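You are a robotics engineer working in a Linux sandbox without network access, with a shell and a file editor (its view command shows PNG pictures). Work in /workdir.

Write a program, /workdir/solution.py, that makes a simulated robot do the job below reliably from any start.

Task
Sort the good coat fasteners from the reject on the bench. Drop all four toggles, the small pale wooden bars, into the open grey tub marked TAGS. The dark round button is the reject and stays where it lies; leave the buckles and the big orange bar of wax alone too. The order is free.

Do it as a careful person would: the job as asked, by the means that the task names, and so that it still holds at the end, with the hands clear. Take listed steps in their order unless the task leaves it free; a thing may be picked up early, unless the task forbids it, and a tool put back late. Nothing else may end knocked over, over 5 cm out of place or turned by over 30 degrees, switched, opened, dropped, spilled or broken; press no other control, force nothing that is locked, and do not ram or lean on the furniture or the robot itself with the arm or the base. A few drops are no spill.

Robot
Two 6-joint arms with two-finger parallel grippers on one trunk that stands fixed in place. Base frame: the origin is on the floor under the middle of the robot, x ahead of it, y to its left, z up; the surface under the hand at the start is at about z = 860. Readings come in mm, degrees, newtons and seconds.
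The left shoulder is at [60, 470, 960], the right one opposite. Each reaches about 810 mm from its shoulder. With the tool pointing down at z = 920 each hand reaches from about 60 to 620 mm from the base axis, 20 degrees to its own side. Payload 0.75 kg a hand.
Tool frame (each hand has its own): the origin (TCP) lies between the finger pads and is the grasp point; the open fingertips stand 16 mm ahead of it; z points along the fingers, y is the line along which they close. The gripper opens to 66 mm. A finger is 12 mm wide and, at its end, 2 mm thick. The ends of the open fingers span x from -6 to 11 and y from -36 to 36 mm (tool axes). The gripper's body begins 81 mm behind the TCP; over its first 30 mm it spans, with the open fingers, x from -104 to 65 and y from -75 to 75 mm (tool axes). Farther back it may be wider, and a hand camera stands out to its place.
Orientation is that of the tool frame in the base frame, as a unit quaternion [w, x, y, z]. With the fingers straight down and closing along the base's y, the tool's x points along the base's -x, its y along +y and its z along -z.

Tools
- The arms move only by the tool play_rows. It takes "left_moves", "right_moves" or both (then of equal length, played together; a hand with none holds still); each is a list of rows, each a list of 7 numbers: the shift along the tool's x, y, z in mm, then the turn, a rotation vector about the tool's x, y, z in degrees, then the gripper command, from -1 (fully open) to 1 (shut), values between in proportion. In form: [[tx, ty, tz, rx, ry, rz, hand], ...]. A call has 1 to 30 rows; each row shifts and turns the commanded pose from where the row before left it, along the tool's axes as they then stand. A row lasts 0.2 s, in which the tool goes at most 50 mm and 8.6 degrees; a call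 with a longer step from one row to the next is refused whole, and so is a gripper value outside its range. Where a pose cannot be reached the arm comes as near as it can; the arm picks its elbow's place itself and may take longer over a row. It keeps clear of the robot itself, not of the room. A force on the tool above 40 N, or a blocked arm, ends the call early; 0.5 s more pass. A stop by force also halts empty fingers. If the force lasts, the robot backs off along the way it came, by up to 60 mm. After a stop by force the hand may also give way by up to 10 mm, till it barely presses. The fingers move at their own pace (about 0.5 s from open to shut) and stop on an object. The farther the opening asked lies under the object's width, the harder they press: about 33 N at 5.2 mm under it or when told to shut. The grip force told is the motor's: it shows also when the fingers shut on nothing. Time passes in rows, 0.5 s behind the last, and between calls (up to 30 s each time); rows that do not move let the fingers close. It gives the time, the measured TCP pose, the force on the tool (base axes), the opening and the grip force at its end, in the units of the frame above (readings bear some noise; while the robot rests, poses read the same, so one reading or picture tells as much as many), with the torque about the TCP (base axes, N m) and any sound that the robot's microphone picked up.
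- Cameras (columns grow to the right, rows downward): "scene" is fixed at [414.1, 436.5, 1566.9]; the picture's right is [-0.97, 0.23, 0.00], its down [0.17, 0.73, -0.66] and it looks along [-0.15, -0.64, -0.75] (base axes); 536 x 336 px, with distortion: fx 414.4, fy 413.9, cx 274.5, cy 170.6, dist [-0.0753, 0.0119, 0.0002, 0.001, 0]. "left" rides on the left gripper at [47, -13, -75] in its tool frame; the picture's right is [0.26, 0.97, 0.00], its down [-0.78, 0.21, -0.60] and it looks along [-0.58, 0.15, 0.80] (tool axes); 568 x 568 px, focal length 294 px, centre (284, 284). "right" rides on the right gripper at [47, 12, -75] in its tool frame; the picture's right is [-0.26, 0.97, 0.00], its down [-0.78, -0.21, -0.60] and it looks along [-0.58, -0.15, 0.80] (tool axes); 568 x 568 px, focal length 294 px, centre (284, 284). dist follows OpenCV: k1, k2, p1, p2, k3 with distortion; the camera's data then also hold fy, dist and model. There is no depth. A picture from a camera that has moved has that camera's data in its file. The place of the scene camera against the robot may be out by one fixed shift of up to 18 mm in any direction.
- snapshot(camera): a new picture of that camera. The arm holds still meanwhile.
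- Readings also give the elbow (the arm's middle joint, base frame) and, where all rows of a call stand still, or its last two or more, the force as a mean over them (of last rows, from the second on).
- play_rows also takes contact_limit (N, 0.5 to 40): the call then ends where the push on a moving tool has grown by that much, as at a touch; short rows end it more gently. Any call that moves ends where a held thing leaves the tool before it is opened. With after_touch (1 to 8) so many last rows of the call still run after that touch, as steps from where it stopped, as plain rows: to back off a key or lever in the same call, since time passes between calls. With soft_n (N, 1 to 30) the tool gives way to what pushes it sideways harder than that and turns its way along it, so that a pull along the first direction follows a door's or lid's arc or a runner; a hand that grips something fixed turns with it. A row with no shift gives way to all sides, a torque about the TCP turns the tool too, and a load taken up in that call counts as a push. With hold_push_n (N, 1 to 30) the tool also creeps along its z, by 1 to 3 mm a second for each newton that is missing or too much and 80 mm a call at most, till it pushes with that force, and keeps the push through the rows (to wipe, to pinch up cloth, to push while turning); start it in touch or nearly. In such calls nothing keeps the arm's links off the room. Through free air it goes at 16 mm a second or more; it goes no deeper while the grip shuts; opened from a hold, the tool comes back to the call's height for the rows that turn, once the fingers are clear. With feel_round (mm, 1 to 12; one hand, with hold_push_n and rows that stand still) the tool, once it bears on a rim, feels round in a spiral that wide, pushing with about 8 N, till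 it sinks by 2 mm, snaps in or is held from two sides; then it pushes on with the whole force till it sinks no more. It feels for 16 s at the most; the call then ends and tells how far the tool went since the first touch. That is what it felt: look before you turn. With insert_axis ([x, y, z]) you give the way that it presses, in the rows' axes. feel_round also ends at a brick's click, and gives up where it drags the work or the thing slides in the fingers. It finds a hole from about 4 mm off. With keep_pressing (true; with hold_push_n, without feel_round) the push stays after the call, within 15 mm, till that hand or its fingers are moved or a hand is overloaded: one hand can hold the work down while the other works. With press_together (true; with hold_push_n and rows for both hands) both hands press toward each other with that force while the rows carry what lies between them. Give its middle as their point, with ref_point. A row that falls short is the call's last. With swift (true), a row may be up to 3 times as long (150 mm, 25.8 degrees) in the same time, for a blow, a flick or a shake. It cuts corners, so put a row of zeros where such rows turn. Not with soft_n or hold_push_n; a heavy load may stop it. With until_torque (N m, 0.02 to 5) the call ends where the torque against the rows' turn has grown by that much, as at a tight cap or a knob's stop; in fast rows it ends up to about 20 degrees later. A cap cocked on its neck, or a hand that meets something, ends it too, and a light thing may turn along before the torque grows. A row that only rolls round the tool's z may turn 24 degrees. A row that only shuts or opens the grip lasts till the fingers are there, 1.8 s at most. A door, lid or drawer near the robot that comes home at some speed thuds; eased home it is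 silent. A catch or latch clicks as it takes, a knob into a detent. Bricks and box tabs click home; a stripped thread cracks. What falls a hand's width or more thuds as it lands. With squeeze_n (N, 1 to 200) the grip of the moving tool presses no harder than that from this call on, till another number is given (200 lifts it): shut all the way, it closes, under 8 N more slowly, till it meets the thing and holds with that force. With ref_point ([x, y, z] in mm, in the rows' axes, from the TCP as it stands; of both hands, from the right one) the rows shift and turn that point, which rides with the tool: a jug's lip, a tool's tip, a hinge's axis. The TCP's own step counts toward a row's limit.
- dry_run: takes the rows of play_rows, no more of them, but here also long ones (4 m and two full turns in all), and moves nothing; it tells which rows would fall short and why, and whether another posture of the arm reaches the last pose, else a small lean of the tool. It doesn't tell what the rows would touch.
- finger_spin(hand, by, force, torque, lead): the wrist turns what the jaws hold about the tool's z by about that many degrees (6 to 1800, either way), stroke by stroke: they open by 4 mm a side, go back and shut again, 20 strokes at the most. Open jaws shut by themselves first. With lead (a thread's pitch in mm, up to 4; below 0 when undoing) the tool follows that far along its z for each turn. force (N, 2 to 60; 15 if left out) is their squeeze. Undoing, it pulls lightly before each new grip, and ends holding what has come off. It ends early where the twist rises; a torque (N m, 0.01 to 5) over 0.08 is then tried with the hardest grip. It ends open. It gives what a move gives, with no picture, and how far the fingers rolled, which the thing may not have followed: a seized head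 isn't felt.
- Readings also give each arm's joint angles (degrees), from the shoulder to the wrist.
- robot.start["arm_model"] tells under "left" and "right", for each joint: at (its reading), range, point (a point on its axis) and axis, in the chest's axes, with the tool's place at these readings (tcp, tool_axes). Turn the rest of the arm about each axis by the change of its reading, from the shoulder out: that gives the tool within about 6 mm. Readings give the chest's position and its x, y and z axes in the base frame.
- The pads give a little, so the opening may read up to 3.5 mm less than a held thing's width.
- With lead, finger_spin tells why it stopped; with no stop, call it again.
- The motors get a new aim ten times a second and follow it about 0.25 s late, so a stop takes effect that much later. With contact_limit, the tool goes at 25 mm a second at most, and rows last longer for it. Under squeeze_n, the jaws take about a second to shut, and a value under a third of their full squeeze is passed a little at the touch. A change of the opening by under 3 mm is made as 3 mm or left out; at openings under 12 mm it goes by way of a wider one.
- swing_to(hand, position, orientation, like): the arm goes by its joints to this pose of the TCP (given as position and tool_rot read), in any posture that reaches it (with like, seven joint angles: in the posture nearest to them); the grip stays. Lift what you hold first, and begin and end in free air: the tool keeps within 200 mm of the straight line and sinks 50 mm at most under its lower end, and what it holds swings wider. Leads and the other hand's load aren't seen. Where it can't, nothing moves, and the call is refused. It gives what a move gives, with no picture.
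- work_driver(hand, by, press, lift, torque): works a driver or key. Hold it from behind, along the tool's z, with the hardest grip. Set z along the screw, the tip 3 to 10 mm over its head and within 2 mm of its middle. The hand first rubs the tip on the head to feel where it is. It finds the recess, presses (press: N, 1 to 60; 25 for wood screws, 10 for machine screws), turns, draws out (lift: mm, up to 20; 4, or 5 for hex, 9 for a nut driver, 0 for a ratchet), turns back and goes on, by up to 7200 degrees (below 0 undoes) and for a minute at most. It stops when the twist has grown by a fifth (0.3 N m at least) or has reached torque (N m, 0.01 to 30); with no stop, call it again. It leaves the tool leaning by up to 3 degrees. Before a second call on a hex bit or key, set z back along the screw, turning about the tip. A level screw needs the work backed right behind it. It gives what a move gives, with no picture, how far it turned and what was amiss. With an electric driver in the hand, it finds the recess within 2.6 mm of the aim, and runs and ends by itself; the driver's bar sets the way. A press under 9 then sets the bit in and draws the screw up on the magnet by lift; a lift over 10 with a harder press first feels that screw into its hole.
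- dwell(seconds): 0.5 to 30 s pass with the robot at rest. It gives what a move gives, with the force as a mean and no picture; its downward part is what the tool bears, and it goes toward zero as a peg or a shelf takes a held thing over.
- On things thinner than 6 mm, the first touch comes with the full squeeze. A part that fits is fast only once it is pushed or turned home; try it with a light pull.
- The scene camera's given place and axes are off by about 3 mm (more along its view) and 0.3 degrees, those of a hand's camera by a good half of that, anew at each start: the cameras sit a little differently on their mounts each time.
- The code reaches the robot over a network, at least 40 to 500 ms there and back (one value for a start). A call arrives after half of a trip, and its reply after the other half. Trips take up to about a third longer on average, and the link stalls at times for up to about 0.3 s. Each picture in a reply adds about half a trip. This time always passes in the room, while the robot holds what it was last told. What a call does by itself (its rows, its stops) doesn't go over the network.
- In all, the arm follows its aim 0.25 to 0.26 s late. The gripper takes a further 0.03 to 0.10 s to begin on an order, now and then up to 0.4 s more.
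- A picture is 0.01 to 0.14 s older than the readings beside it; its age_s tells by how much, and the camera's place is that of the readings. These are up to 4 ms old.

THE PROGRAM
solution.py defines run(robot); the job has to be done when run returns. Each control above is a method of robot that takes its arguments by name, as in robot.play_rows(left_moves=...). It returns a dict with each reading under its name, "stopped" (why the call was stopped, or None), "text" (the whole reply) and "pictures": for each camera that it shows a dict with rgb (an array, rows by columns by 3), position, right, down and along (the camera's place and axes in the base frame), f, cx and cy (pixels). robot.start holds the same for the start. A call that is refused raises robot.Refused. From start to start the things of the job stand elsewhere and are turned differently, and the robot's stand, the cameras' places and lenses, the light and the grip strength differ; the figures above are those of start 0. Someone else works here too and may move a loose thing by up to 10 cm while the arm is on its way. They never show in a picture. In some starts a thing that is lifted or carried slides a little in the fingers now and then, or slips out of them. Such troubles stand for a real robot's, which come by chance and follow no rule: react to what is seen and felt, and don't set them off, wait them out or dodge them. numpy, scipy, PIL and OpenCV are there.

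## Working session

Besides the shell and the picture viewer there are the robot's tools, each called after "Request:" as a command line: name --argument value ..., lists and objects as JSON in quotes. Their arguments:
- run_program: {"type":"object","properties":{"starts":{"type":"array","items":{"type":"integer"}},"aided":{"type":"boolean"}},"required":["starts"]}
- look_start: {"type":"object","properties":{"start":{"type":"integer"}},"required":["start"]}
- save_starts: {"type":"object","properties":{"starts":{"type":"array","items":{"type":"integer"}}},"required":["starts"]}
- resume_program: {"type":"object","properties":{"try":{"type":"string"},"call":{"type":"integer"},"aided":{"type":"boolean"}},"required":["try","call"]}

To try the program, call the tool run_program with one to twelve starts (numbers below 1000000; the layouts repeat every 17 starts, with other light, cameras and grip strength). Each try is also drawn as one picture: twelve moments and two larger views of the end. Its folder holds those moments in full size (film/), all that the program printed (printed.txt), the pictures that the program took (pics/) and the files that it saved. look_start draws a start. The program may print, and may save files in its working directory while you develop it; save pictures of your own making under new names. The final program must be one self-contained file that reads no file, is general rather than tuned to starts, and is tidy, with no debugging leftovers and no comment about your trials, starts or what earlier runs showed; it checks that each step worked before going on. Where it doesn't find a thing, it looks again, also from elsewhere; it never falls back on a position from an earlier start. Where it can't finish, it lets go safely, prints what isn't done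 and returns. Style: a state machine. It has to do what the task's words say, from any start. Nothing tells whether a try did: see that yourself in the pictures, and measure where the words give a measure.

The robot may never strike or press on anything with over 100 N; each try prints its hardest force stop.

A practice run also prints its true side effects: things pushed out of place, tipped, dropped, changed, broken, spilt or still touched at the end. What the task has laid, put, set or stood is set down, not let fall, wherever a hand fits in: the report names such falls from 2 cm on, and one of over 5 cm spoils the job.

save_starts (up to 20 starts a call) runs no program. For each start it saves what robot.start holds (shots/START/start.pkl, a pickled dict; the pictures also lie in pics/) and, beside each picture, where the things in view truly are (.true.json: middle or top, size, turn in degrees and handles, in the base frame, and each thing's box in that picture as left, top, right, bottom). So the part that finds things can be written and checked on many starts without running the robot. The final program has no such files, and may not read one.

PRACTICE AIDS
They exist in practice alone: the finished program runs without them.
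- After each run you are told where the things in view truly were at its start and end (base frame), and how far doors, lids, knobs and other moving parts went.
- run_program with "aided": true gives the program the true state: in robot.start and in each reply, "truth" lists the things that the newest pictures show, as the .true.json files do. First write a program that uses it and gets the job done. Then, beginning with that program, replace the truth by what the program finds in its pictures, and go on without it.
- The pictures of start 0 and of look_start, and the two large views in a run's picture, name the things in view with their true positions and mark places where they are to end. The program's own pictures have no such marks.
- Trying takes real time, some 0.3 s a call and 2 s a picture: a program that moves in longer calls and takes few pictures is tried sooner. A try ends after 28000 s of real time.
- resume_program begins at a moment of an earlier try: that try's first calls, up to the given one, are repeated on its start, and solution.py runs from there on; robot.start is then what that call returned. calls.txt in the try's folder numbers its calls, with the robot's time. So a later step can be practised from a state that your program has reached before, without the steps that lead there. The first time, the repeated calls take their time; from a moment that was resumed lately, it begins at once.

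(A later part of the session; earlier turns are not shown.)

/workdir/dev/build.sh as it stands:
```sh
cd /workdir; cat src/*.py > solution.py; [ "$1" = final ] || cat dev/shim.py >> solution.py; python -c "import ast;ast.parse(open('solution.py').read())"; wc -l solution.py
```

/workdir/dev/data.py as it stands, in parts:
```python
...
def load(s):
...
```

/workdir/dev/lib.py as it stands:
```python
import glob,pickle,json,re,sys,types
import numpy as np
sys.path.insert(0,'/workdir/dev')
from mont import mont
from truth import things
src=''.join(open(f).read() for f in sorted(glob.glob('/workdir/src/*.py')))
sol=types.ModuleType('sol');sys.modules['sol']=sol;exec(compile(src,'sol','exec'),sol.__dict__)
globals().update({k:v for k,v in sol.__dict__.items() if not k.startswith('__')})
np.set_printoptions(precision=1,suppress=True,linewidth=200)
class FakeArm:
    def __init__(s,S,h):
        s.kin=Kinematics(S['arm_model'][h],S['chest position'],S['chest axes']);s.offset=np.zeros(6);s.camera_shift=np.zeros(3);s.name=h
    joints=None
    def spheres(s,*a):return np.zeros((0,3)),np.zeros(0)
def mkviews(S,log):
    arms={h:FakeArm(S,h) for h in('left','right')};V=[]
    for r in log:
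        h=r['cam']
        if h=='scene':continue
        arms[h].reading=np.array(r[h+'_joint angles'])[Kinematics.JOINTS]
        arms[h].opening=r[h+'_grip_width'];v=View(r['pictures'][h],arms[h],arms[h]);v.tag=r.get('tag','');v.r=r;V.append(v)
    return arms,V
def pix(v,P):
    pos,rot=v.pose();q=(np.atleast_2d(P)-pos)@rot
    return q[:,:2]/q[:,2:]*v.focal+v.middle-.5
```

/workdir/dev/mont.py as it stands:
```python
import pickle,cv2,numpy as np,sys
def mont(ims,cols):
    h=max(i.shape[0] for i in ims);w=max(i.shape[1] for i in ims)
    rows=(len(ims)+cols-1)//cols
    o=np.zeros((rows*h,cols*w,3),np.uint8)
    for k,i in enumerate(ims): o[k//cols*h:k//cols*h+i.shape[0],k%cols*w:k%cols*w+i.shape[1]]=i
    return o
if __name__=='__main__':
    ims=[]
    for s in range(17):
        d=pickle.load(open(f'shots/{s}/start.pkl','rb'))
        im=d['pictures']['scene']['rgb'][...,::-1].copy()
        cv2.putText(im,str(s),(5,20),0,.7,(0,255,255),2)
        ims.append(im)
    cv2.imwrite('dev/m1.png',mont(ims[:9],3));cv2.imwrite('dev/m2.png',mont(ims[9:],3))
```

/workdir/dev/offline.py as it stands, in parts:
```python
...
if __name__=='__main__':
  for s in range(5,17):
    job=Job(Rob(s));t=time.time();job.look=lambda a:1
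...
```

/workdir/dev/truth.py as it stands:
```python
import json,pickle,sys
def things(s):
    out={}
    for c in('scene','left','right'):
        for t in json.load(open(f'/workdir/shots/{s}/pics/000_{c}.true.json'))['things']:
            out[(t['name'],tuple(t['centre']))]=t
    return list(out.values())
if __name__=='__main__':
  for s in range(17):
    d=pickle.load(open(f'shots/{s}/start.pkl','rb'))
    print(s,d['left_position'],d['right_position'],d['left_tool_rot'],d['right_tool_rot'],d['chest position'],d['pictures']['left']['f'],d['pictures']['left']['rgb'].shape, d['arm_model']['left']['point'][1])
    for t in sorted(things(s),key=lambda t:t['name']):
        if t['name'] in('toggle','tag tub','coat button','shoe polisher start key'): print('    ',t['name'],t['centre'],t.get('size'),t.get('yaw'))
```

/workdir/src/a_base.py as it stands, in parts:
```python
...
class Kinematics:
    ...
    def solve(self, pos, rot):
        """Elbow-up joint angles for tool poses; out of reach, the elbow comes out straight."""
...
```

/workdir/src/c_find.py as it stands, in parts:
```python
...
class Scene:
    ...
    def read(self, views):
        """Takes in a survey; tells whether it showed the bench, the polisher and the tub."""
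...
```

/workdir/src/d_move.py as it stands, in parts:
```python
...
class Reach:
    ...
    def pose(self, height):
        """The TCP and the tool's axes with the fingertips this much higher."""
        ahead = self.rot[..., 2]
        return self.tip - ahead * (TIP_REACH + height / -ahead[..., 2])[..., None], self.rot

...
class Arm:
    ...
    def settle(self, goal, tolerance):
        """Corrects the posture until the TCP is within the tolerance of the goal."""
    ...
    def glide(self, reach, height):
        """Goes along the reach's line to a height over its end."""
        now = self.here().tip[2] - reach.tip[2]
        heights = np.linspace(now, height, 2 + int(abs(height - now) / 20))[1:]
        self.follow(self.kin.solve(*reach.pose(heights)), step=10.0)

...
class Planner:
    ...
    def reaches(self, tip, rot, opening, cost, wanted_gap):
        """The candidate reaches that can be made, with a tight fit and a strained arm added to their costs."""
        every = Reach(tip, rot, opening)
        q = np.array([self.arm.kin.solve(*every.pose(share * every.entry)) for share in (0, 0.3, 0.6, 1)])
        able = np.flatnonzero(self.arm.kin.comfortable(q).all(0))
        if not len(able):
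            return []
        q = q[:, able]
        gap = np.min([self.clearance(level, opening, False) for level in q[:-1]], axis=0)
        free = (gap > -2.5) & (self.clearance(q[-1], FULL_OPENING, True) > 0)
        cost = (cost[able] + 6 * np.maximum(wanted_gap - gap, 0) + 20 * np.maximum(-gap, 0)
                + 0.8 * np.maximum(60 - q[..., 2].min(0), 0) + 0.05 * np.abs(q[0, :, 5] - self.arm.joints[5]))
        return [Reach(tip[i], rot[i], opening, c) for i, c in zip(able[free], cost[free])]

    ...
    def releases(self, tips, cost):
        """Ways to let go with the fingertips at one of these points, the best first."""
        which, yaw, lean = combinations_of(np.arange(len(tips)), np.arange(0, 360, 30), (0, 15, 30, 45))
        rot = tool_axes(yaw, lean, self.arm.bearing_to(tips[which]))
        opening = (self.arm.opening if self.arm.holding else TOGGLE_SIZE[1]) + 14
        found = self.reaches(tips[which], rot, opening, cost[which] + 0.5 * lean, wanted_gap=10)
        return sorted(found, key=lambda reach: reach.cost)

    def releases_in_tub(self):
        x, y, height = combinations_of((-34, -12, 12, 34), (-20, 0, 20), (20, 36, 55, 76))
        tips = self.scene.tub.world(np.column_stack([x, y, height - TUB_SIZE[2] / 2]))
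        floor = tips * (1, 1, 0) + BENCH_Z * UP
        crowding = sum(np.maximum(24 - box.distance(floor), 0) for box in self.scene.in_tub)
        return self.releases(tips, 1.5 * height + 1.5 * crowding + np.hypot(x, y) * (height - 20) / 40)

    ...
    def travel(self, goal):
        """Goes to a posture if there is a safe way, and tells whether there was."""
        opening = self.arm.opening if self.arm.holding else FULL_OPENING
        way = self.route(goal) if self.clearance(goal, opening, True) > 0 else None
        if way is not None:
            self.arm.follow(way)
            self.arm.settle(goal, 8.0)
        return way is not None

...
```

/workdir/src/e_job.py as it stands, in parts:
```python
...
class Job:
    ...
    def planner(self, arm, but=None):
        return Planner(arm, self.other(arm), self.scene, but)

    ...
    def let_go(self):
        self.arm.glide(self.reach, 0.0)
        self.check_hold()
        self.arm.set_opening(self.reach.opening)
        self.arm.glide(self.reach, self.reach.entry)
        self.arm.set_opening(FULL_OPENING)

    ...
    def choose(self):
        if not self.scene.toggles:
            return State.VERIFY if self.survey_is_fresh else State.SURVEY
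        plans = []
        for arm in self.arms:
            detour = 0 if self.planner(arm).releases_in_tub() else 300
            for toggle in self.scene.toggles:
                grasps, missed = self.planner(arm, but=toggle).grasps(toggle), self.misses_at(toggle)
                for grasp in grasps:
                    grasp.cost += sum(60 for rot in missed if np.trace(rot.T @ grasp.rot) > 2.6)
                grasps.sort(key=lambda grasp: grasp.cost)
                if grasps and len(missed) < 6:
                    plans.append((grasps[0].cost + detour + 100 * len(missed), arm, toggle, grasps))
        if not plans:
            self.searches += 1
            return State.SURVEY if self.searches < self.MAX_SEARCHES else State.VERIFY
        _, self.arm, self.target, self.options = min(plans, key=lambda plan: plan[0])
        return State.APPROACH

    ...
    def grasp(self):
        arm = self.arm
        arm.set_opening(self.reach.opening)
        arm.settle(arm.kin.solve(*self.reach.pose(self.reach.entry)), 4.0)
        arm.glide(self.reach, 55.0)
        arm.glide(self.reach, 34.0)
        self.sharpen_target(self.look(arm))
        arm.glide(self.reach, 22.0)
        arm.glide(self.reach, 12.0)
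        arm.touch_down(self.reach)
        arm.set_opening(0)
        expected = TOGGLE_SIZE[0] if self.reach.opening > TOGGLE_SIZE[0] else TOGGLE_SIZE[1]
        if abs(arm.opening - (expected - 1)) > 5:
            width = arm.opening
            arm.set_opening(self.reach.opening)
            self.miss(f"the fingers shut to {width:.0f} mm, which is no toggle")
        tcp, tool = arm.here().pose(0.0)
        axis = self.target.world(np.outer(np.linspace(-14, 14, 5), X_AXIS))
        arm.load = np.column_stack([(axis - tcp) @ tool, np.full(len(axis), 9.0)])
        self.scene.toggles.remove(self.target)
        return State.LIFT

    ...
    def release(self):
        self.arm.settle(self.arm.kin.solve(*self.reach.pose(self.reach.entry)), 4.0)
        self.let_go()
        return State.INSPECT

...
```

Request:
run_program --starts '[0]'

```text
start 0: the program ran to its end; ended at 345 s after 221 calls; force stops 0; side effects: none; picture: runs/005_start0/film.png
truly, at the start (base frame, mm): toggle middle [355.0, -213.0, 865.0], turned 106.0 degrees; tag tub middle [442.0, -39.0, 890.0], turned 23.0 degrees; toggle middle [295.0, -180.0, 865.0], turned -68.0 degrees; toggle middle [321.0, 69.0, 865.0], turned 132.0 degrees; toggle middle [436.0, 94.0, 865.0], turned -63.0 degrees; shoe polisher start key middle [508.0, -210.0, 1020.0], slid to -0.0 (shut 0.0, open 2.0); shoe polisher stop key middle [508.0, -270.0, 1020.0], slid to -0.0 (shut 0.0, open 2.0); belt buckle middle [321.0, 220.0, 864.0], turned -90.0 degrees; coat button middle [370.0, -315.0, 863.0], turned -90.0 degrees; belt buckle middle [321.0, 330.0, 864.0], turned -90.0 degrees; bar of shoe wax middle [350.0, -445.0, 875.0], turned -6.0 degrees; shoe polisher brush middle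 [590.0, -420.0, 995.0], turned to 0.0 degrees (shut 0.0, open 360.0)
truly, at the end (base frame, mm): toggle middle [438.0, -41.0, 869.0], turned 106.0 degrees; tag tub middle [442.0, -39.0, 890.0], turned 23.0 degrees; toggle middle [458.0, -33.0, 869.0], turned -69.0 degrees; toggle middle [483.0, -55.0, 869.0], turned 44.0 degrees; toggle middle [433.0, -77.0, 870.0], turned -57.0 degrees; shoe polisher stop key middle [508.0, -270.0, 1020.0], slid to -0.0 (shut 0.0, open 2.0); belt buckle middle [321.0, 330.0, 864.0], turned -90.0 degrees; coat button middle [370.0, -315.0, 863.0], turned -90.0 degrees; shoe polisher start key middle [508.0, -210.0, 1020.0], slid to -0.0 (shut 0.0, open 2.0); belt buckle middle [321.0, 220.0, 864.0], turned -90.0 degrees; ultrasonic cleaner power switch middle [456.0, 305.0, 907.0], slid to -0.0 (shut 0.0, open 16.0); ultrasonic cleaner timer dial middle [455.0, 370.0, 907.0], turned to 0.0 degrees (shut 0.0, open 70.0); bar of shoe wax middle [350.0, -445.0, 875.0], turned -6.0 degrees; ultrasonic cleaner start key middle [464.0, 460.0, 893.0], slid to -0.0 (shut 0.0, open 2.0); ultrasonic cleaner lid middle [575.0, 400.0, 977.0], turned to -0.0 degrees (shut 0.0, open 100.0); shoe polisher brush middle [590.0, -420.0, 995.0], turned to 0.0 degrees (shut 0.0, open 360.0)
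truly, parts that move: shoe polisher start key slides from 0 (shut) to 2 (open) mm: -0 at the start, -0 to -0 on the way, -0 at the end; shoe polisher stop key slides from 0 (shut) to 2 (open) mm: -0 at the start, -0 to -0 on the way, -0 at the end; shoe polisher brush turns from 0 (shut) to 360 (open) degrees: 0 at the start, 0 to 0 on the way, 0 at the end; ultrasonic cleaner lid turns from 0 (shut) to 100 (open) degrees: -0 at the start, -0 to -0 on the way, -0 at the end; ultrasonic cleaner power switch slides from 0 (shut) to 16 (open) mm: -0 at the start, -0 to -0 on the way, -0 at the end; ultrasonic cleaner timer dial turns from 0 (shut) to 70 (open) degrees: 0 at the start, 0 to 0 on the way, 0 at the end; ultrasonic cleaner start key slides from 0 (shut) to 2 (open) mm: -0 at the start, -0 to -0 on the way, -0 at the end; shoe care bench brushes drawer slides from 0 (shut) to 300 (open) mm: 0 at the start, 0 to 0 on the way, 0 at the end
All four toggles are in the tub.
surv(4) appr(r [296, -182] o38 c0 l0) gras(z-1.1 w10.9) carr(h20 l15) insp(1) appr(r [356, -215] o38 c0 l0) gras(z-2.0 w10.9) carr(h36 l15) insp(2) appr(l [324, 70] o38 c3 l0) gras(z-1.2 w10.9) carr(h36 l29) insp(3) appr(l [436, 93] o38 c8 l7) gras(z-1.3 w10.9) carr(h36 l29) insp(4) surv(0) veri(4) fini() t=344.8
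```

View /workdir/runs/005_start0/film.png

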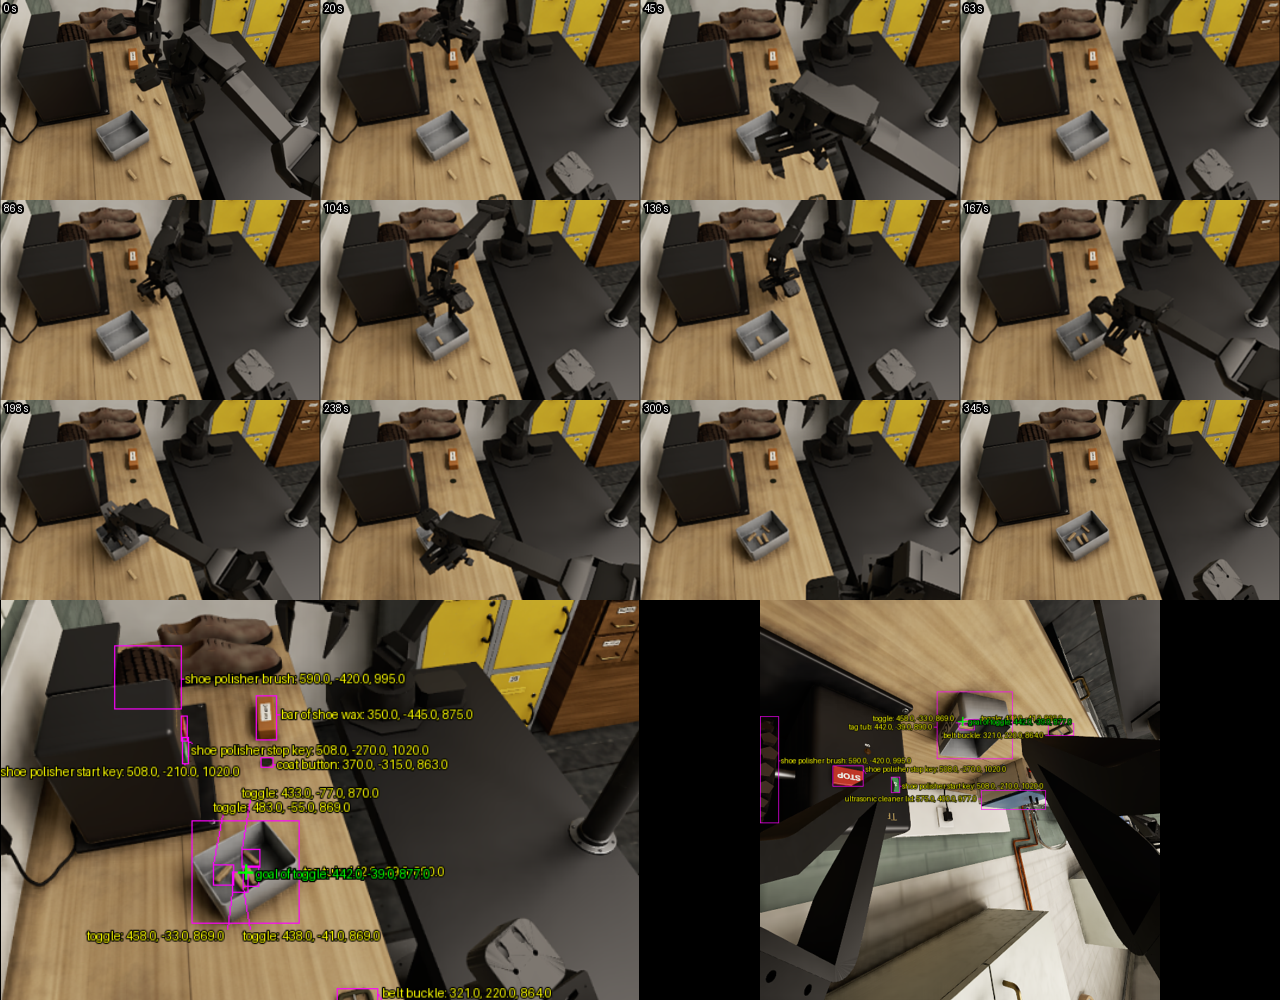

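```bash
cd /workdir; ls runs/005_start0; du -sh runs/005_start0; df -h . | tail -1; cat > dev/td.py <<'E'
from lib import *
def grasps(d):
    S,L=pickle.load(open(d+'/log.pkl','rb'));st=None;out=[]
    for k,a,r in L:
        if k=='state':
            st=a
            if a=='grasp':out.append([])
        if k=='rows' and st=='grasp':
            h=list(a)[0][:-6];out[-1].append((np.array(a[h+'_moves']),r[h+'_position'],r[h+'_force'],r[h+'_grip_width']))
    return out
if __name__=='__main__':
  for d in sys.argv[1:]:
    for g in grasps(d):
        print(' z',*['%.1f'%x[1][2] for x in g]);print(' F',*['%5.0f'%x[2][2] for x in g])
E
python dev/td.py runs/005_start0
```

```text
calls.txt
film
film.png
log.pkl
pics
printed.txt
solution.py
92M	runs/005_start0
/dev/vda        252G  2.0G   80G   3% /
 z 963.7 934.5 912.5 900.3 891.4 889.3 887.5 885.2 883.3 881.7 879.0 878.0 878.0 878.0 878.0
 F    -2     8     6     6     7     6     7     7     8     7     8    12    17     4     4
 z 962.8 962.9 968.9 936.8 912.4 900.6 890.8 889.2 887.0 884.8 883.3 881.2 879.4 877.5 877.3 877.3 877.3 877.2
 F    -3     1     0     7     7     6     7     7     7     8     7     7     8     8    13    19     6     6
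 z 962.3 958.3 972.4 974.5 967.5 934.0 913.4 902.2 892.1 889.8 888.0 885.8 883.2 882.4 880.5 879.3 879.3 879.2 879.3 879.3
 F    -0     2    -1    -6    -5     6     6     6     6     6     5     6     5     6     6    10    15    17     7     2
 z 965.1 967.9 940.2 915.0 903.3 892.9 891.3 888.0 887.1 884.3 882.9 880.1 880.1 880.1 880.0 880.0
 F    -1     3     6     7     7     6     6     5     6     5     6     6    11    14     9     4
```

```bash
cd /workdir; python - <<'E'
def sub(f,*pairs):
    s=open(f).read()
    for a,b in pairs:
        assert s.count(a)==1,(f,a,s.count(a))
        s=s.replace(a,b)
    open(f,'w').write(s)
sub('src/e_job.py',
("        arm.settle(arm.kin.solve(*self.reach.pose(self.reach.entry)), 4.0)\n        arm.glide(self.reach, 55.0)","        arm.glide(self.reach, 60.0)"),
("        self.arm.settle(self.arm.kin.solve(*self.reach.pose(self.reach.entry)), 4.0)\n",""),
("        self.arm.glide(self.reach, 0.0)\n","        for height in (max(self.reach.entry - 20, 0), self.reach.entry / 3, 0):\n            self.arm.glide(self.reach, height)\n"),
("            detour = 0 if self.planner(arm).releases_in_tub() else 300\n","            releases = self.planner(arm).releases_in_tub()\n            delivery = releases[0].cost / 2 if releases else 500\n"),
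("+ detour +","+ delivery +"),
)
sub('src/d_move.py',
("np.maximum(60 - q[..., 2].min(0), 0)","np.maximum(50 - q[..., 2].min(0), 0)"),
("np.arange(0, 360, 30), (0, 15, 30, 45))","np.arange(0, 360, 20), np.arange(0, 51, 10))"),
("(20, 36, 55, 76))","(17, 30, 45, 72))"),
("1.5 * height + 1.5 * crowding + np.hypot(x, y) * (height - 20) / 40","2.5 * height + 1.5 * crowding + np.hypot(x, y) * (height - 17) / 60"),
("wanted_gap=10","wanted_gap=8"),
("self.arm.settle(goal, 8.0)","self.arm.settle(goal, 10.0)"),
)
E
cat > dev/sub.py <<'E'
def sub(f,*pairs):
    s=open(f).read()
    for a,b in pairs:
        assert s.count(a)==1,(f,a,s.count(a))
        s=s.replace(a,b)
    open(f,'w').write(s)
E
sed -i 's/for s in range(5,17)/for s in (1,5,8,13,16)/' dev/offline.py; python dev/offline.py; bash dev/build.sh
```

```text
1 [9, 9, 9, 9] l o38 c1 l0 w1 >h17 l20 w1 v0 | l o38 c8 l7 w1 >h17 l20 w1 v0 | l o38 c37 l37 w1 >h17 l20 w1 v0 | r o38 c3 l0 w1 >h45 l29 w1 v67 16s
5 [9, 9, 9, 9] r o38 c0 l0 w1 >h30 l29 w1 v34 | l o38 c0 l0 w1 >h17 l20 w1 v34 | r o38 c3 l0 w1 >h30 l29 w3 v34 | l o38 c4 l0 w1 >h17 l20 w1 v34 15s
8 [9, 9, 9, 9] l o38 c3 l0 w1 >h17 l10 w1 v0 | l o38 c6 l7 w1 >h17 l10 w1 v0 | r o38 c1 l0 w1 >h45 l39 w1 v67 | l o38 c56 l29 w1 >h17 l10 w1 v0 16s
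13 [9, 9, 9, 9] r o38 c2 l0 w1 >h17 l19 w1 v34 | r o38 c3 l0 w1 >h17 l19 w1 v34 | r o38 c4 l0 w1 >h17 l19 w1 v34 | l o38 c12 l15 w1 >h17 l29 w1 v67 13s
16 [9, 9, 9, 9] l o38 c0 l0 w1 >h17 l9 w1 v0 | l o38 c26 l29 w1 >h17 l10 w1 v0 | l o38 c29 l0 w1 >h17 l9 w1 v0 | l o38 c52 l29 w1 >h17 l10 w1 v0 18s
1133 solution.py
```

Request:
run_program --starts '[2,7,8,12,15,13]'

```text
start 2: the program ran to its end; ended at 501 s after 307 calls; force stops 5, the hardest at 40 N; side effects: none; picture: runs/006_start2/film.png
truly, at the start (base frame, mm): toggle middle [427.0, -125.0, 865.0], turned 76.0 degrees; tag tub middle [504.0, 21.0, 890.0], turned 16.0 degrees; toggle middle [332.0, -104.0, 865.0], turned 138.0 degrees; toggle middle [445.0, 205.0, 865.0], turned 144.0 degrees; toggle middle [329.0, 170.0, 865.0], turned 101.0 degrees; belt buckle middle [371.0, 270.0, 864.0], turned -90.0 degrees; shoe polisher start key middle [558.0, -160.0, 1020.0], slid to -0.0 (shut 0.0, open 2.0); coat button middle [367.0, -230.0, 863.0], turned -90.0 degrees; shoe polisher stop key middle [558.0, -220.0, 1020.0], slid to -0.0 (shut 0.0, open 2.0); belt buckle middle [371.0, 380.0, 864.0], turned -90.0 degrees; bar of shoe wax middle [347.0, -360.0, 875.0], turned -6.0 degrees; ultrasonic cleaner power switch middle [506.0, 355.0, 907.0], slid to -0.0 (shut 0.0, open 16.0); ultrasonic cleaner timer dial middle [505.0, 420.0, 907.0], turned to 0.0 degrees (shut 0.0, open 70.0)
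truly, at the end (base frame, mm): toggle middle [508.0, 35.0, 869.0], turned 110.0 degrees; tag tub middle [500.0, 19.0, 890.0], turned 15.0 degrees; toggle middle [504.0, 37.0, 879.0], turned -162.0 degrees; toggle middle [544.0, 2.0, 869.0], turned -65.0 degrees; toggle middle [500.0, -3.0, 869.0], turned -177.0 degrees; bar of shoe wax middle [347.0, -360.0, 875.0], turned -6.0 degrees; belt buckle middle [371.0, 270.0, 864.0], turned -90.0 degrees; belt buckle middle [371.0, 380.0, 864.0], turned -90.0 degrees; coat button middle [367.0, -230.0, 863.0], turned -90.0 degrees; ultrasonic cleaner power switch middle [506.0, 355.0, 907.0], slid to -0.0 (shut 0.0, open 16.0); shoe polisher stop key middle [558.0, -220.0, 1020.0], slid to -0.0 (shut 0.0, open 2.0); ultrasonic cleaner timer dial middle [505.0, 420.0, 907.0], turned to 0.0 degrees (shut 0.0, open 70.0); shoe polisher start key middle [558.0, -160.0, 1020.0], slid to -0.0 (shut 0.0, open 2.0); shoe polisher brush middle [640.0, -370.0, 995.0], turned to 0.0 degrees (shut 0.0, open 360.0); ultrasonic cleaner lid middle [625.0, 450.0, 977.0], turned to -0.0 degrees (shut 0.0, open 100.0)
truly, parts that move: shoe polisher start key slides from 0 (shut) to 2 (open) mm: -0 at the start, -0 to -0 on the way, -0 at the end; shoe polisher stop key slides from 0 (shut) to 2 (open) mm: -0 at the start, -0 to -0 on the way, -0 at the end; ultrasonic cleaner power switch slides from 0 (shut) to 16 (open) mm: -0 at the start, -0 to -0 on the way, -0 at the end; ultrasonic cleaner timer dial turns from 0 (shut) to 70 (open) degrees: 0 at the start, 0 to 0 on the way, 0 at the end; shoe polisher brush turns from 0 (shut) to 360 (open) degrees: 0 at the start, 0 to 0 on the way, 0 at the end; ultrasonic cleaner start key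 slides from 0 (shut) to 2 (open) mm: -0 at the start, -0 to -0 on the way, -0 at the end; ultrasonic cleaner lid turns from 0 (shut) to 100 (open) degrees: -0 at the start, -0 to -0 on the way, -0 at the end; shoe care bench wax drawer slides from 0 (shut) to 300 (open) mm: 0 at the start, 0 to 0 on the way, 0 at the end
RELEASE: the right arm stopped: stopped in row 3 (right hand): the force on the tool passed its limit at 40 N (the readings are from after the stop); the commanded pose is now the measured one
RECOVER: the right arm stopped: stopped in row 4 (right hand): the force on the tool passed its limit at 40 N (the readings are from after the stop); the commanded pose is now the measured one
RECOVER: the right arm stopped: stopped in row 4 (right hand): the force on the tool passed its limit at 40 N (the readings are from after the stop); the commanded pose is now the measured one
VERIFY: the right arm stopped: stopped in row 1 (right hand): the force on the tool passed its limit at 40 N (the readings are from after the stop); the commanded pose is now the measured one
SURVEY: the right arm stopped: stopped in row 3 (right hand): the force on the tool passed its limit at 40 N (the readings are from after the stop); the commanded pose is now the measured one
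All four toggles are in the tub.
surv(4) appr(l [331, 175] o38 c1 l0) gras(z2.7 w11.0) carr(h17 l20) insp(1) appr(l [446, 211] o38 c1 l0) gras(z3.1 w11.0) carr(h17 l29) insp(2) appr(r [432, -120] o38 c1 l0) gras(z-0.1 w10.8) carr(h30 l29) reco() reco() reco() surv(1) appr(r [338, -100] o38 c1 l0) gras(z-0.6 w11.0) carr(h17 l29) insp(4) surv(0) veri(4) reco() surv(0) reco() surv(0) veri(4) fini() t=500.8

start 7: the program ran to its end; ended at 876 s after 467 calls; force stops 0; side effects: none; picture: runs/006_start7/film.png
truly, at the start (base frame, mm): toggle middle [416.0, -190.0, 865.0], turned 94.0 degrees; tag tub middle [371.0, -56.0, 890.0], turned 6.0 degrees; toggle middle [258.0, -72.0, 865.0], turned 2.0 degrees; toggle middle [344.0, 38.0, 865.0], turned 133.0 degrees; toggle middle [231.0, 140.0, 865.0], turned 176.0 degrees; shoe polisher start key middle [458.0, -160.0, 1020.0], slid to -0.0 (shut 0.0, open 2.0); shoe polisher stop key middle [458.0, -220.0, 1020.0], slid to -0.0 (shut 0.0, open 2.0); belt buckle middle [271.0, 270.0, 864.0], turned -90.0 degrees; coat button middle [320.0, -284.0, 863.0], turned -90.0 degrees; belt buckle middle [271.0, 380.0, 864.0], turned -90.0 degrees; bar of shoe wax middle [300.0, -414.0, 875.0], turned -6.0 degrees; shoe polisher brush middle [540.0, -370.0, 995.0], turned to 0.0 degrees (shut 0.0, open 360.0); ultrasonic cleaner timer dial middle [405.0, 420.0, 907.0], turned to 0.0 degrees (shut 0.0, open 70.0)
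truly, at the end (base frame, mm): toggle middle [376.0, -28.0, 869.0], turned 14.0 degrees; tag tub middle [371.0, -56.0, 890.0], turned 6.0 degrees; toggle middle [405.0, -57.0, 869.0], turned 2.0 degrees; toggle middle [371.0, -45.0, 870.0], turned -177.0 degrees; toggle middle [364.0, -77.0, 869.0], turned 172.0 degrees; shoe polisher stop key middle [458.0, -220.0, 1020.0], slid to -0.0 (shut 0.0, open 2.0); ultrasonic cleaner power switch middle [406.0, 355.0, 907.0], slid to -0.0 (shut 0.0, open 16.0); shoe polisher start key middle [458.0, -160.0, 1020.0], slid to -0.0 (shut 0.0, open 2.0); belt buckle middle [271.0, 270.0, 864.0], turned -90.0 degrees; belt buckle middle [271.0, 380.0, 864.0], turned -90.0 degrees; coat button middle [320.0, -284.0, 863.0], turned -90.0 degrees; bar of shoe wax middle [300.0, -414.0, 875.0], turned -6.0 degrees; ultrasonic cleaner timer dial middle [405.0, 420.0, 907.0], turned to 0.0 degrees (shut 0.0, open 70.0); shoe polisher brush middle [540.0, -370.0, 995.0], turned to 0.0 degrees (shut 0.0, open 360.0); ultrasonic cleaner lid middle [525.0, 450.0, 977.0], turned to -0.0 degrees (shut 0.0, open 100.0); ultrasonic cleaner start key middle [414.0, 510.0, 893.0], slid to -0.0 (shut 0.0, open 2.0)
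truly, parts that move: shoe polisher start key slides from 0 (shut) to 2 (open) mm: -0 at the start, -0 to -0 on the way, -0 at the end; shoe polisher stop key slides from 0 (shut) to 2 (open) mm: -0 at the start, -0 to -0 on the way, -0 at the end; shoe polisher brush turns from 0 (shut) to 360 (open) degrees: 0 at the start, 0 to 0 on the way, 0 at the end; ultrasonic cleaner timer dial turns from 0 (shut) to 70 (open) degrees: 0 at the start, 0 to 0 on the way, 0 at the end; shoe care bench brushes drawer slides from 0 (shut) to 300 (open) mm: 0 at the start, 0 to 0 on the way, 0 at the end; ultrasonic cleaner lid turns from 0 (shut) to 100 (open) degrees: -0 at the start, -0 to -0 on the way, -0 at the end; ultrasonic cleaner power switch slides from 0 (shut) to 16 (open) mm: -0 at the start, -0 to -0 on the way, -0 at the end; ultrasonic cleaner start key slides from 0 (shut) to 2 (open) mm: -0 at the start, -0 to -0 on the way, -0 at the end
ALIGN: the toggle is not where it was
ALIGN: the toggle is not where it was
GRASP: the fingers shut to 0 mm, which is no toggle
ALIGN: the toggle is not where it was
ALIGN: the toggle is not where it was
All four toggles are in the tub.
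surv(4) appr(r [258, -76] o38 c8 l0) reco() surv(4) appr(l [233, 137] o38 c2 l0) gras(z-0.6 w10.8) carr(h17 l20) insp(1) appr(l [345, 34] o38 c16 l15) reco() surv(3) appr(r [258, -74] o38 c9 l0) gras(z-2.2 w38.0) reco() surv(3) appr(r [248, -19] o38 c3 l0) reco() surv(3) appr(r [414, -193] o62 c105 l22) gras(z-3.1 w38.8) carr(h17 l9) insp(2) appr(r [248, -19] o38 c5 l0) gras(z-3.0 w10.8) carr(h17 l0) insp(3) appr(l [345, 34] o38 c16 l15) reco() surv(1) appr(l [345, 35] o62 c76 l37) gras(z0.9 w38.8) carr(h30 l20) insp(4) surv(0) veri(4) fini() t=876.2

start 8: the program ran to its end; ended at 674 s after 374 calls; force stops 2, the hardest at 40 N; side effects: none; picture: runs/006_start8/film.png
truly, at the start (base frame, mm): toggle middle [482.0, -63.0, 865.0], turned -25.0 degrees; tag tub middle [492.0, 83.0, 890.0], turned 152.0 degrees; toggle middle [436.0, -129.0, 865.0], turned -106.0 degrees; toggle middle [360.0, 95.0, 865.0], turned 115.0 degrees; toggle middle [322.0, 157.0, 865.0], turned -8.0 degrees; leather shoe middle [480.0, -668.0, 906.0], turned -90.0 degrees; leather shoe middle [480.0, -796.0, 906.0], turned -86.0 degrees; belt buckle middle [371.0, 220.0, 864.0], turned -90.0 degrees; belt buckle middle [371.0, 330.0, 864.0], turned -90.0 degrees; ultrasonic cleaner power switch middle [506.0, 305.0, 907.0], slid to -0.0 (shut 0.0, open 16.0); ultrasonic cleaner timer dial middle [505.0, 370.0, 907.0], turned to 0.0 degrees (shut 0.0, open 70.0); shoe polisher brush middle [640.0, -420.0, 995.0], turned to 0.0 degrees (shut 0.0, open 360.0); bar of shoe wax middle [400.0, -343.0, 875.0], turned -6.0 degrees; coat button middle [420.0, -213.0, 863.0], turned -90.0 degrees; shoe polisher start key middle [558.0, -210.0, 1020.0], slid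 to -0.0 (shut 0.0, open 2.0)
truly, at the end (base frame, mm): toggle middle [499.0, 61.0, 869.0], turned -126.0 degrees; tag tub middle [492.0, 87.0, 890.0], turned 151.0 degrees; toggle middle [504.0, 114.0, 869.0], turned -168.0 degrees; toggle middle [525.0, 71.0, 869.0], turned 119.0 degrees; toggle middle [485.0, 95.0, 869.0], turned -18.0 degrees; belt buckle middle [371.0, 330.0, 864.0], turned -90.0 degrees; bar of shoe wax middle [400.0, -343.0, 875.0], turned -6.0 degrees; belt buckle middle [371.0, 220.0, 864.0], turned -90.0 degrees; shoe polisher stop key middle [558.0, -270.0, 1020.0], slid to -0.0 (shut 0.0, open 2.0); coat button middle [420.0, -213.0, 863.0], turned -90.0 degrees; ultrasonic cleaner power switch middle [506.0, 305.0, 907.0], slid to -0.0 (shut 0.0, open 16.0); shoe polisher start key middle [558.0, -210.0, 1020.0], slid to -0.0 (shut 0.0, open 2.0); ultrasonic cleaner timer dial middle [505.0, 370.0, 907.0], turned to 0.0 degrees (shut 0.0, open 70.0); ultrasonic cleaner start key middle [514.0, 460.0, 893.0], slid to -0.0 (shut 0.0, open 2.0); ultrasonic cleaner lid middle [625.0, 400.0, 977.0], turned to -0.0 degrees (shut 0.0, open 100.0); shoe polisher brush middle [640.0, -420.0, 995.0], turned to 0.0 degrees (shut 0.0, open 360.0)
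truly, parts that move: ultrasonic cleaner power switch slides from 0 (shut) to 16 (open) mm: -0 at the start, -0 to -0 on the way, -0 at the end; ultrasonic cleaner timer dial turns from 0 (shut) to 70 (open) degrees: 0 at the start, 0 to 0 on the way, 0 at the end; shoe polisher brush turns from 0 (shut) to 360 (open) degrees: 0 at the start, 0 to 0 on the way, 0 at the end; shoe polisher start key slides from 0 (shut) to 2 (open) mm: -0 at the start, -0 to -0 on the way, -0 at the end; shoe polisher stop key slides from 0 (shut) to 2 (open) mm: -0 at the start, -0 to -0 on the way, -0 at the end; ultrasonic cleaner start key slides from 0 (shut) to 2 (open) mm: -0 at the start, -0 to -0 on the way, -0 at the end; ultrasonic cleaner lid turns from 0 (shut) to 100 (open) degrees: -0 at the start, -0 to -0 on the way, -0 at the end; shoe care bench wax drawer slides from 0 (shut) to 300 (open) mm: 0 at the start, 0 to 0 on the way, 0 at the end
GRASP: the fingers shut to 0 mm, which is no toggle
RELEASE: the right arm stopped: stopped in row 4 (right hand): the force on the tool passed its limit at 40 N (the readings are from after the stop); the commanded pose is now the measured one
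RECOVER: the right arm stopped: stopped in row 4 (right hand): the force on the tool passed its limit at 40 N (the readings are from after the stop); the commanded pose is now the measured one
ALIGN: the toggle is not where it was
All four toggles are in the tub.
surv(4) appr(l [325, 157] o38 c4 l0) gras(z-0.5 w11.1) carr(h17 l10) insp(1) appr(l [364, 95] o38 c5 l0) gras(z0.1 w11.1) carr(h17 l20) insp(2) appr(r [438, -131] o38 c1 l0) gras(z1.7 w38.1) reco() surv(2) appr(r [485, -106] o38 c15 l0) gras(z1.6 w11.1) carr(h45 l39) reco() reco() surv(1) appr(l [484, -66] o38 c43 l30) reco() surv(1) appr(l [484, -66] o38 c47 l29) gras(z-1.4 w11.1) carr(h17 l9) insp(4) surv(0) veri(4) fini() t=674.0

start 12: the program ran to its end; ended at 527 s after 304 calls; force stops 0; side effects: none; picture: runs/006_start12/film.png
truly, at the start (base frame, mm): toggle middle [518.0, -147.0, 865.0], turned -164.0 degrees; tag tub middle [401.0, -1.0, 890.0], turned 85.0 degrees; toggle middle [345.0, -257.0, 865.0], turned -75.0 degrees; toggle middle [415.0, 145.0, 865.0], turned -126.0 degrees; toggle middle [356.0, 108.0, 865.0], turned -87.0 degrees; shoe polisher start key middle [558.0, -210.0, 1020.0], slid to -0.0 (shut 0.0, open 2.0); coat button middle [420.0, -244.0, 863.0], turned -90.0 degrees; shoe polisher stop key middle [558.0, -270.0, 1020.0], slid to -0.0 (shut 0.0, open 2.0); belt buckle middle [371.0, 220.0, 864.0], turned -90.0 degrees; bar of shoe wax middle [400.0, -374.0, 875.0], turned -6.0 degrees; belt buckle middle [371.0, 330.0, 864.0], turned -90.0 degrees; ultrasonic cleaner timer dial middle [505.0, 370.0, 907.0], turned to 0.0 degrees (shut 0.0, open 70.0); shoe polisher brush middle [640.0, -420.0, 995.0], turned to 0.0 degrees (shut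 0.0, open 360.0)
truly, at the end (base frame, mm): toggle middle [422.0, 45.0, 870.0], turned 178.0 degrees; tag tub middle [401.0, -1.0, 890.0], turned 85.0 degrees; toggle middle [405.0, 13.0, 869.0], turned -16.0 degrees; toggle middle [398.0, -15.0, 869.0], turned -133.0 degrees; toggle middle [416.0, -37.0, 869.0], turned 163.0 degrees; belt buckle middle [371.0, 330.0, 864.0], turned -90.0 degrees; bar of shoe wax middle [400.0, -374.0, 875.0], turned -6.0 degrees; belt buckle middle [371.0, 220.0, 864.0], turned -90.0 degrees; shoe polisher stop key middle [558.0, -270.0, 1020.0], slid to -0.0 (shut 0.0, open 2.0); coat button middle [420.0, -244.0, 863.0], turned -90.0 degrees; ultrasonic cleaner power switch middle [506.0, 305.0, 907.0], slid to -0.0 (shut 0.0, open 16.0); shoe polisher start key middle [558.0, -210.0, 1020.0], slid to -0.0 (shut 0.0, open 2.0); ultrasonic cleaner timer dial middle [505.0, 370.0, 907.0], turned to 0.0 degrees (shut 0.0, open 70.0); ultrasonic cleaner start key middle [513.0, 460.0, 893.0], slid to -0.0 (shut 0.0, open 2.0); ultrasonic cleaner lid middle [625.0, 400.0, 977.0], turned to -0.0 degrees (shut 0.0, open 100.0); shoe polisher brush middle [640.0, -420.0, 995.0], turned to 0.0 degrees (shut 0.0, open 360.0)
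truly, parts that move: shoe polisher start key slides from 0 (shut) to 2 (open) mm: -0 at the start, -0 to -0 on the way, -0 at the end; shoe polisher stop key slides from 0 (shut) to 2 (open) mm: -0 at the start, -0 to -0 on the way, -0 at the end; ultrasonic cleaner timer dial turns from 0 (shut) to 70 (open) degrees: 0 at the start, 0 to 0 on the way, 0 at the end; shoe polisher brush turns from 0 (shut) to 360 (open) degrees: 0 at the start, 0 to 0 on the way, 0 at the end; ultrasonic cleaner lid turns from 0 (shut) to 100 (open) degrees: -0 at the start, -0 to -0 on the way, -0 at the end; ultrasonic cleaner power switch slides from 0 (shut) to 16 (open) mm: -0 at the start, -0 to -0 on the way, -0 at the end; ultrasonic cleaner start key slides from 0 (shut) to 2 (open) mm: -0 at the start, -0 to -0 on the way, -0 at the end; shoe care bench brushes drawer slides from 0 (shut) to 300 (open) mm: 0 at the start, 0 to 0 on the way, 0 at the end
ALIGN: the toggle is not where it was
ALIGN: the toggle is not where it was
All four toggles are in the tub.
surv(4) appr(r [341, -258] o38 c0 l0) gras(z1.1 w11.0) carr(h17 l10) insp(1) appr(l [414, 144] o38 c1 l0) reco() surv(3) appr(l [354, 107] o38 c7 l7) gras(z2.3 w10.8) carr(h17 l20) insp(2) appr(r [516, -150] o26 c74 l22) reco() surv(2) appr(l [413, 144] o38 c7 l0) gras(z2.1 w10.8) carr(h30 l9) insp(3) appr(r [516, -150] o26 c86 l37) gras(z4.0 w11.0) carr(h30 l20) insp(4) surv(0) veri(4) fini() t=526.9

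start 15: the program ran to its end; ended at 544 s after 262 calls; force stops 0; side effects: none; picture: runs/006_start15/film.png
truly, at the start (base frame, mm): toggle middle [418.0, -203.0, 865.0], turned 0.0 degrees; tag tub middle [377.0, -82.0, 890.0], turned 127.0 degrees; toggle middle [346.0, -203.0, 865.0], turned -50.0 degrees; toggle middle [357.0, 61.0, 865.0], turned -119.0 degrees; toggle middle [267.0, 127.0, 865.0], turned -176.0 degrees; shoe polisher start key middle [508.0, -160.0, 1020.0], slid to -0.0 (shut 0.0, open 2.0); shoe polisher stop key middle [508.0, -220.0, 1020.0], slid to -0.0 (shut 0.0, open 2.0); coat button middle [370.0, -308.0, 863.0], turned -90.0 degrees; belt buckle middle [321.0, 270.0, 864.0], turned -90.0 degrees; bar of shoe wax middle [350.0, -438.0, 875.0], turned -6.0 degrees; shoe polisher brush middle [590.0, -370.0, 995.0], turned to 0.0 degrees (shut 0.0, open 360.0); belt buckle middle [321.0, 380.0, 864.0], turned -90.0 degrees
truly, at the end (base frame, mm): toggle middle [414.0, -97.0, 869.0], turned -60.0 degrees; tag tub middle [377.0, -82.0, 890.0], turned 126.0 degrees; toggle middle [397.0, -57.0, 872.0], turned 24.0 degrees; toggle middle [387.0, -95.0, 869.0], turned -106.0 degrees; toggle middle [366.0, -75.0, 869.0], turned -70.0 degrees; belt buckle middle [321.0, 270.0, 864.0], turned -90.0 degrees; belt buckle middle [321.0, 380.0, 864.0], turned -90.0 degrees; shoe polisher stop key middle [508.0, -220.0, 1020.0], slid to -0.0 (shut 0.0, open 2.0); coat button middle [370.0, -308.0, 863.0], turned -90.0 degrees; bar of shoe wax middle [350.0, -438.0, 875.0], turned -6.0 degrees; ultrasonic cleaner timer dial middle [455.0, 420.0, 907.0], turned to 0.0 degrees (shut 0.0, open 70.0);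 shoe polisher start key middle [508.0, -160.0, 1020.0], slid to -0.0 (shut 0.0, open 2.0); shoe polisher brush middle [590.0, -370.0, 995.0], turned to 0.0 degrees (shut 0.0, open 360.0); ultrasonic cleaner start key middle [463.0, 510.0, 893.0], slid to -0.0 (shut 0.0, open 2.0); ultrasonic cleaner lid middle [575.0, 450.0, 977.0], turned to -0.0 degrees (shut 0.0, open 100.0); leather shoe middle [430.0, -618.0, 906.0], turned -90.0 degrees
truly, parts that move: shoe polisher start key slides from 0 (shut) to 2 (open) mm: -0 at the start, -0 to -0 on the way, -0 at the end; shoe polisher stop key slides from 0 (shut) to 2 (open) mm: -0 at the start, -0 to -0 on the way, -0 at the end; shoe polisher brush turns from 0 (shut) to 360 (open) degrees: 0 at the start, 0 to 0 on the way, 0 at the end; ultrasonic cleaner lid turns from 0 (shut) to 100 (open) degrees: -0 at the start, -0 to -0 on the way, -0 at the end; ultrasonic cleaner power switch slides from 0 (shut) to 16 (open) mm: -0 at the start, -0 to -0 on the way, -0 at the end; ultrasonic cleaner timer dial turns from 0 (shut) to 70 (open) degrees: 0 at the start, 0 to 0 on the way, 0 at the end; ultrasonic cleaner start key slides from 0 (shut) to 2 (open) mm: -0 at the start, -0 to -0 on the way, -0 at the end; shoe care bench wax drawer slides from 0 (shut) to 300 (open) mm: 0 at the start, 0 to 0 on the way, 0 at the end
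ALIGN: the toggle is not where it was
All four toggles are in the tub.
surv(4) appr(l [355, 66] o38 c0 l0) gras(z1.1 w10.8) carr(h17 l20) insp(1) appr(l [264, 130] o38 c1 l0) gras(z1.7 w10.8) carr(h30 l20) insp(2) appr(r [347, -201] o38 c27 l29) reco() surv(2) appr(r [419, -200] o38 c39 l9) gras(z-2.2 w10.8) carr(h17 l9) insp(3) appr(r [347, -200] o26 c43 l22) gras(z-3.0 w10.8) carr(h30 l0) insp(4) surv(0) veri(4) fini() t=544.0

start 13: the program ran to its end; ended at 600 s after 339 calls; force stops 0; side effects: none; picture: runs/006_start13/film.png
truly, at the start (base frame, mm): toggle middle [440.0, -178.0, 865.0], turned -39.0 degrees; tag tub middle [539.0, -23.0, 890.0], turned -176.0 degrees; toggle middle [363.0, -199.0, 865.0], turned 159.0 degrees; toggle middle [497.0, 78.0, 865.0], turned -65.0 degrees; toggle middle [357.0, -26.0, 865.0], turned 136.0 degrees; belt buckle middle [371.0, 220.0, 864.0], turned -90.0 degrees; shoe polisher start key middle [558.0, -210.0, 1020.0], slid to -0.0 (shut 0.0, open 2.0); coat button middle [420.0, -244.0, 863.0], turned -90.0 degrees; shoe polisher stop key middle [558.0, -270.0, 1020.0], slid to -0.0 (shut 0.0, open 2.0); belt buckle middle [371.0, 330.0, 864.0], turned -90.0 degrees; bar of shoe wax middle [400.0, -374.0, 875.0], turned -6.0 degrees; ultrasonic cleaner power switch middle [506.0, 305.0, 907.0], slid to -0.0 (shut 0.0, open 16.0); ultrasonic cleaner timer dial middle [505.0, 370.0, 907.0], turned to 0.0 degrees (shut 0.0, open 70.0)
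truly, at the end (base frame, mm): toggle middle [557.0, -22.0, 869.0], turned -96.0 degrees; tag tub middle [539.0, -23.0, 890.0], turned -176.0 degrees; toggle middle [529.0, -1.0, 869.0], turned -165.0 degrees; toggle middle [536.0, -33.0, 869.0], turned -86.0 degrees; toggle middle [575.0, -14.0, 869.0], turned -90.0 degrees; belt buckle middle [371.0, 330.0, 864.0], turned -90.0 degrees; bar of shoe wax middle [400.0, -374.0, 875.0], turned -6.0 degrees; belt buckle middle [371.0, 220.0, 864.0], turned -90.0 degrees; shoe polisher stop key middle [558.0, -270.0, 1020.0], slid to -0.0 (shut 0.0, open 2.0); coat button middle [420.0, -244.0, 863.0], turned -90.0 degrees; shoe polisher start key middle [558.0, -210.0, 1020.0], slid to -0.0 (shut 0.0, open 2.0); ultrasonic cleaner power switch middle [506.0, 305.0, 907.0], slid to -0.0 (shut 0.0, open 16.0); ultrasonic cleaner timer dial middle [505.0, 370.0, 907.0], turned to 0.0 degrees (shut 0.0, open 70.0); ultrasonic cleaner lid middle [625.0, 400.0, 977.0], turned to -0.0 degrees (shut 0.0, open 100.0); shoe polisher brush middle [640.0, -420.0, 995.0], turned to 0.0 degrees (shut 0.0, open 360.0); measuring jug middle [450.0, 670.0, 932.0], turned 110.0 degrees
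truly, parts that move: shoe polisher start key slides from 0 (shut) to 2 (open) mm: -0 at the start, -0 to -0 on the way, -0 at the end; shoe polisher stop key slides from 0 (shut) to 2 (open) mm: -0 at the start, -0 to -0 on the way, -0 at the end; ultrasonic cleaner power switch slides from 0 (shut) to 16 (open) mm: -0 at the start, -0 to -0 on the way, -0 at the end; ultrasonic cleaner timer dial turns from 0 (shut) to 70 (open) degrees: 0 at the start, 0 to 0 on the way, 0 at the end; shoe polisher brush turns from 0 (shut) to 360 (open) degrees: 0 at the start, 0 to 0 on the way, 0 at the end; ultrasonic cleaner lid turns from 0 (shut) to 100 (open) degrees: -0 at the start, -0 to -0 on the way, -0 at the end; ultrasonic cleaner start key slides from 0 (shut) to 2 (open) mm: -0 at the start, -0 to -0 on the way, -0 at the end; shoe care bench brushes drawer slides from 0 (shut) to 300 (open) mm: 0 at the start, 0 to 0 on the way, 0 at the end
ALIGN: the toggle is not where it was
GRASP: the fingers shut to 0 mm, which is no toggle
All four toggles are in the tub.
surv(4) appr(r [356, -28] o38 c1 l0) reco() surv(4) appr(r [437, -183] o38 c3 l0) gras(z-2.9 w37.2) reco() surv(4) appr(r [360, -203] o38 c4 l0) gras(z-3.0 w10.8) carr(h17 l19) insp(1) appr(r [460, -247] o38 c14 l0) gras(z-3.6 w10.8) carr(h30 l30) insp(2) appr(l [495, 74] o38 c12 l15) gras(z-0.6 w10.8) carr(h45 l29) insp(3) appr(r [356, -31] o38 c6 l0) gras(z-3.9 w10.8) carr(h30 l29) insp(4) surv(0) veri(4) fini() t=600.1
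```

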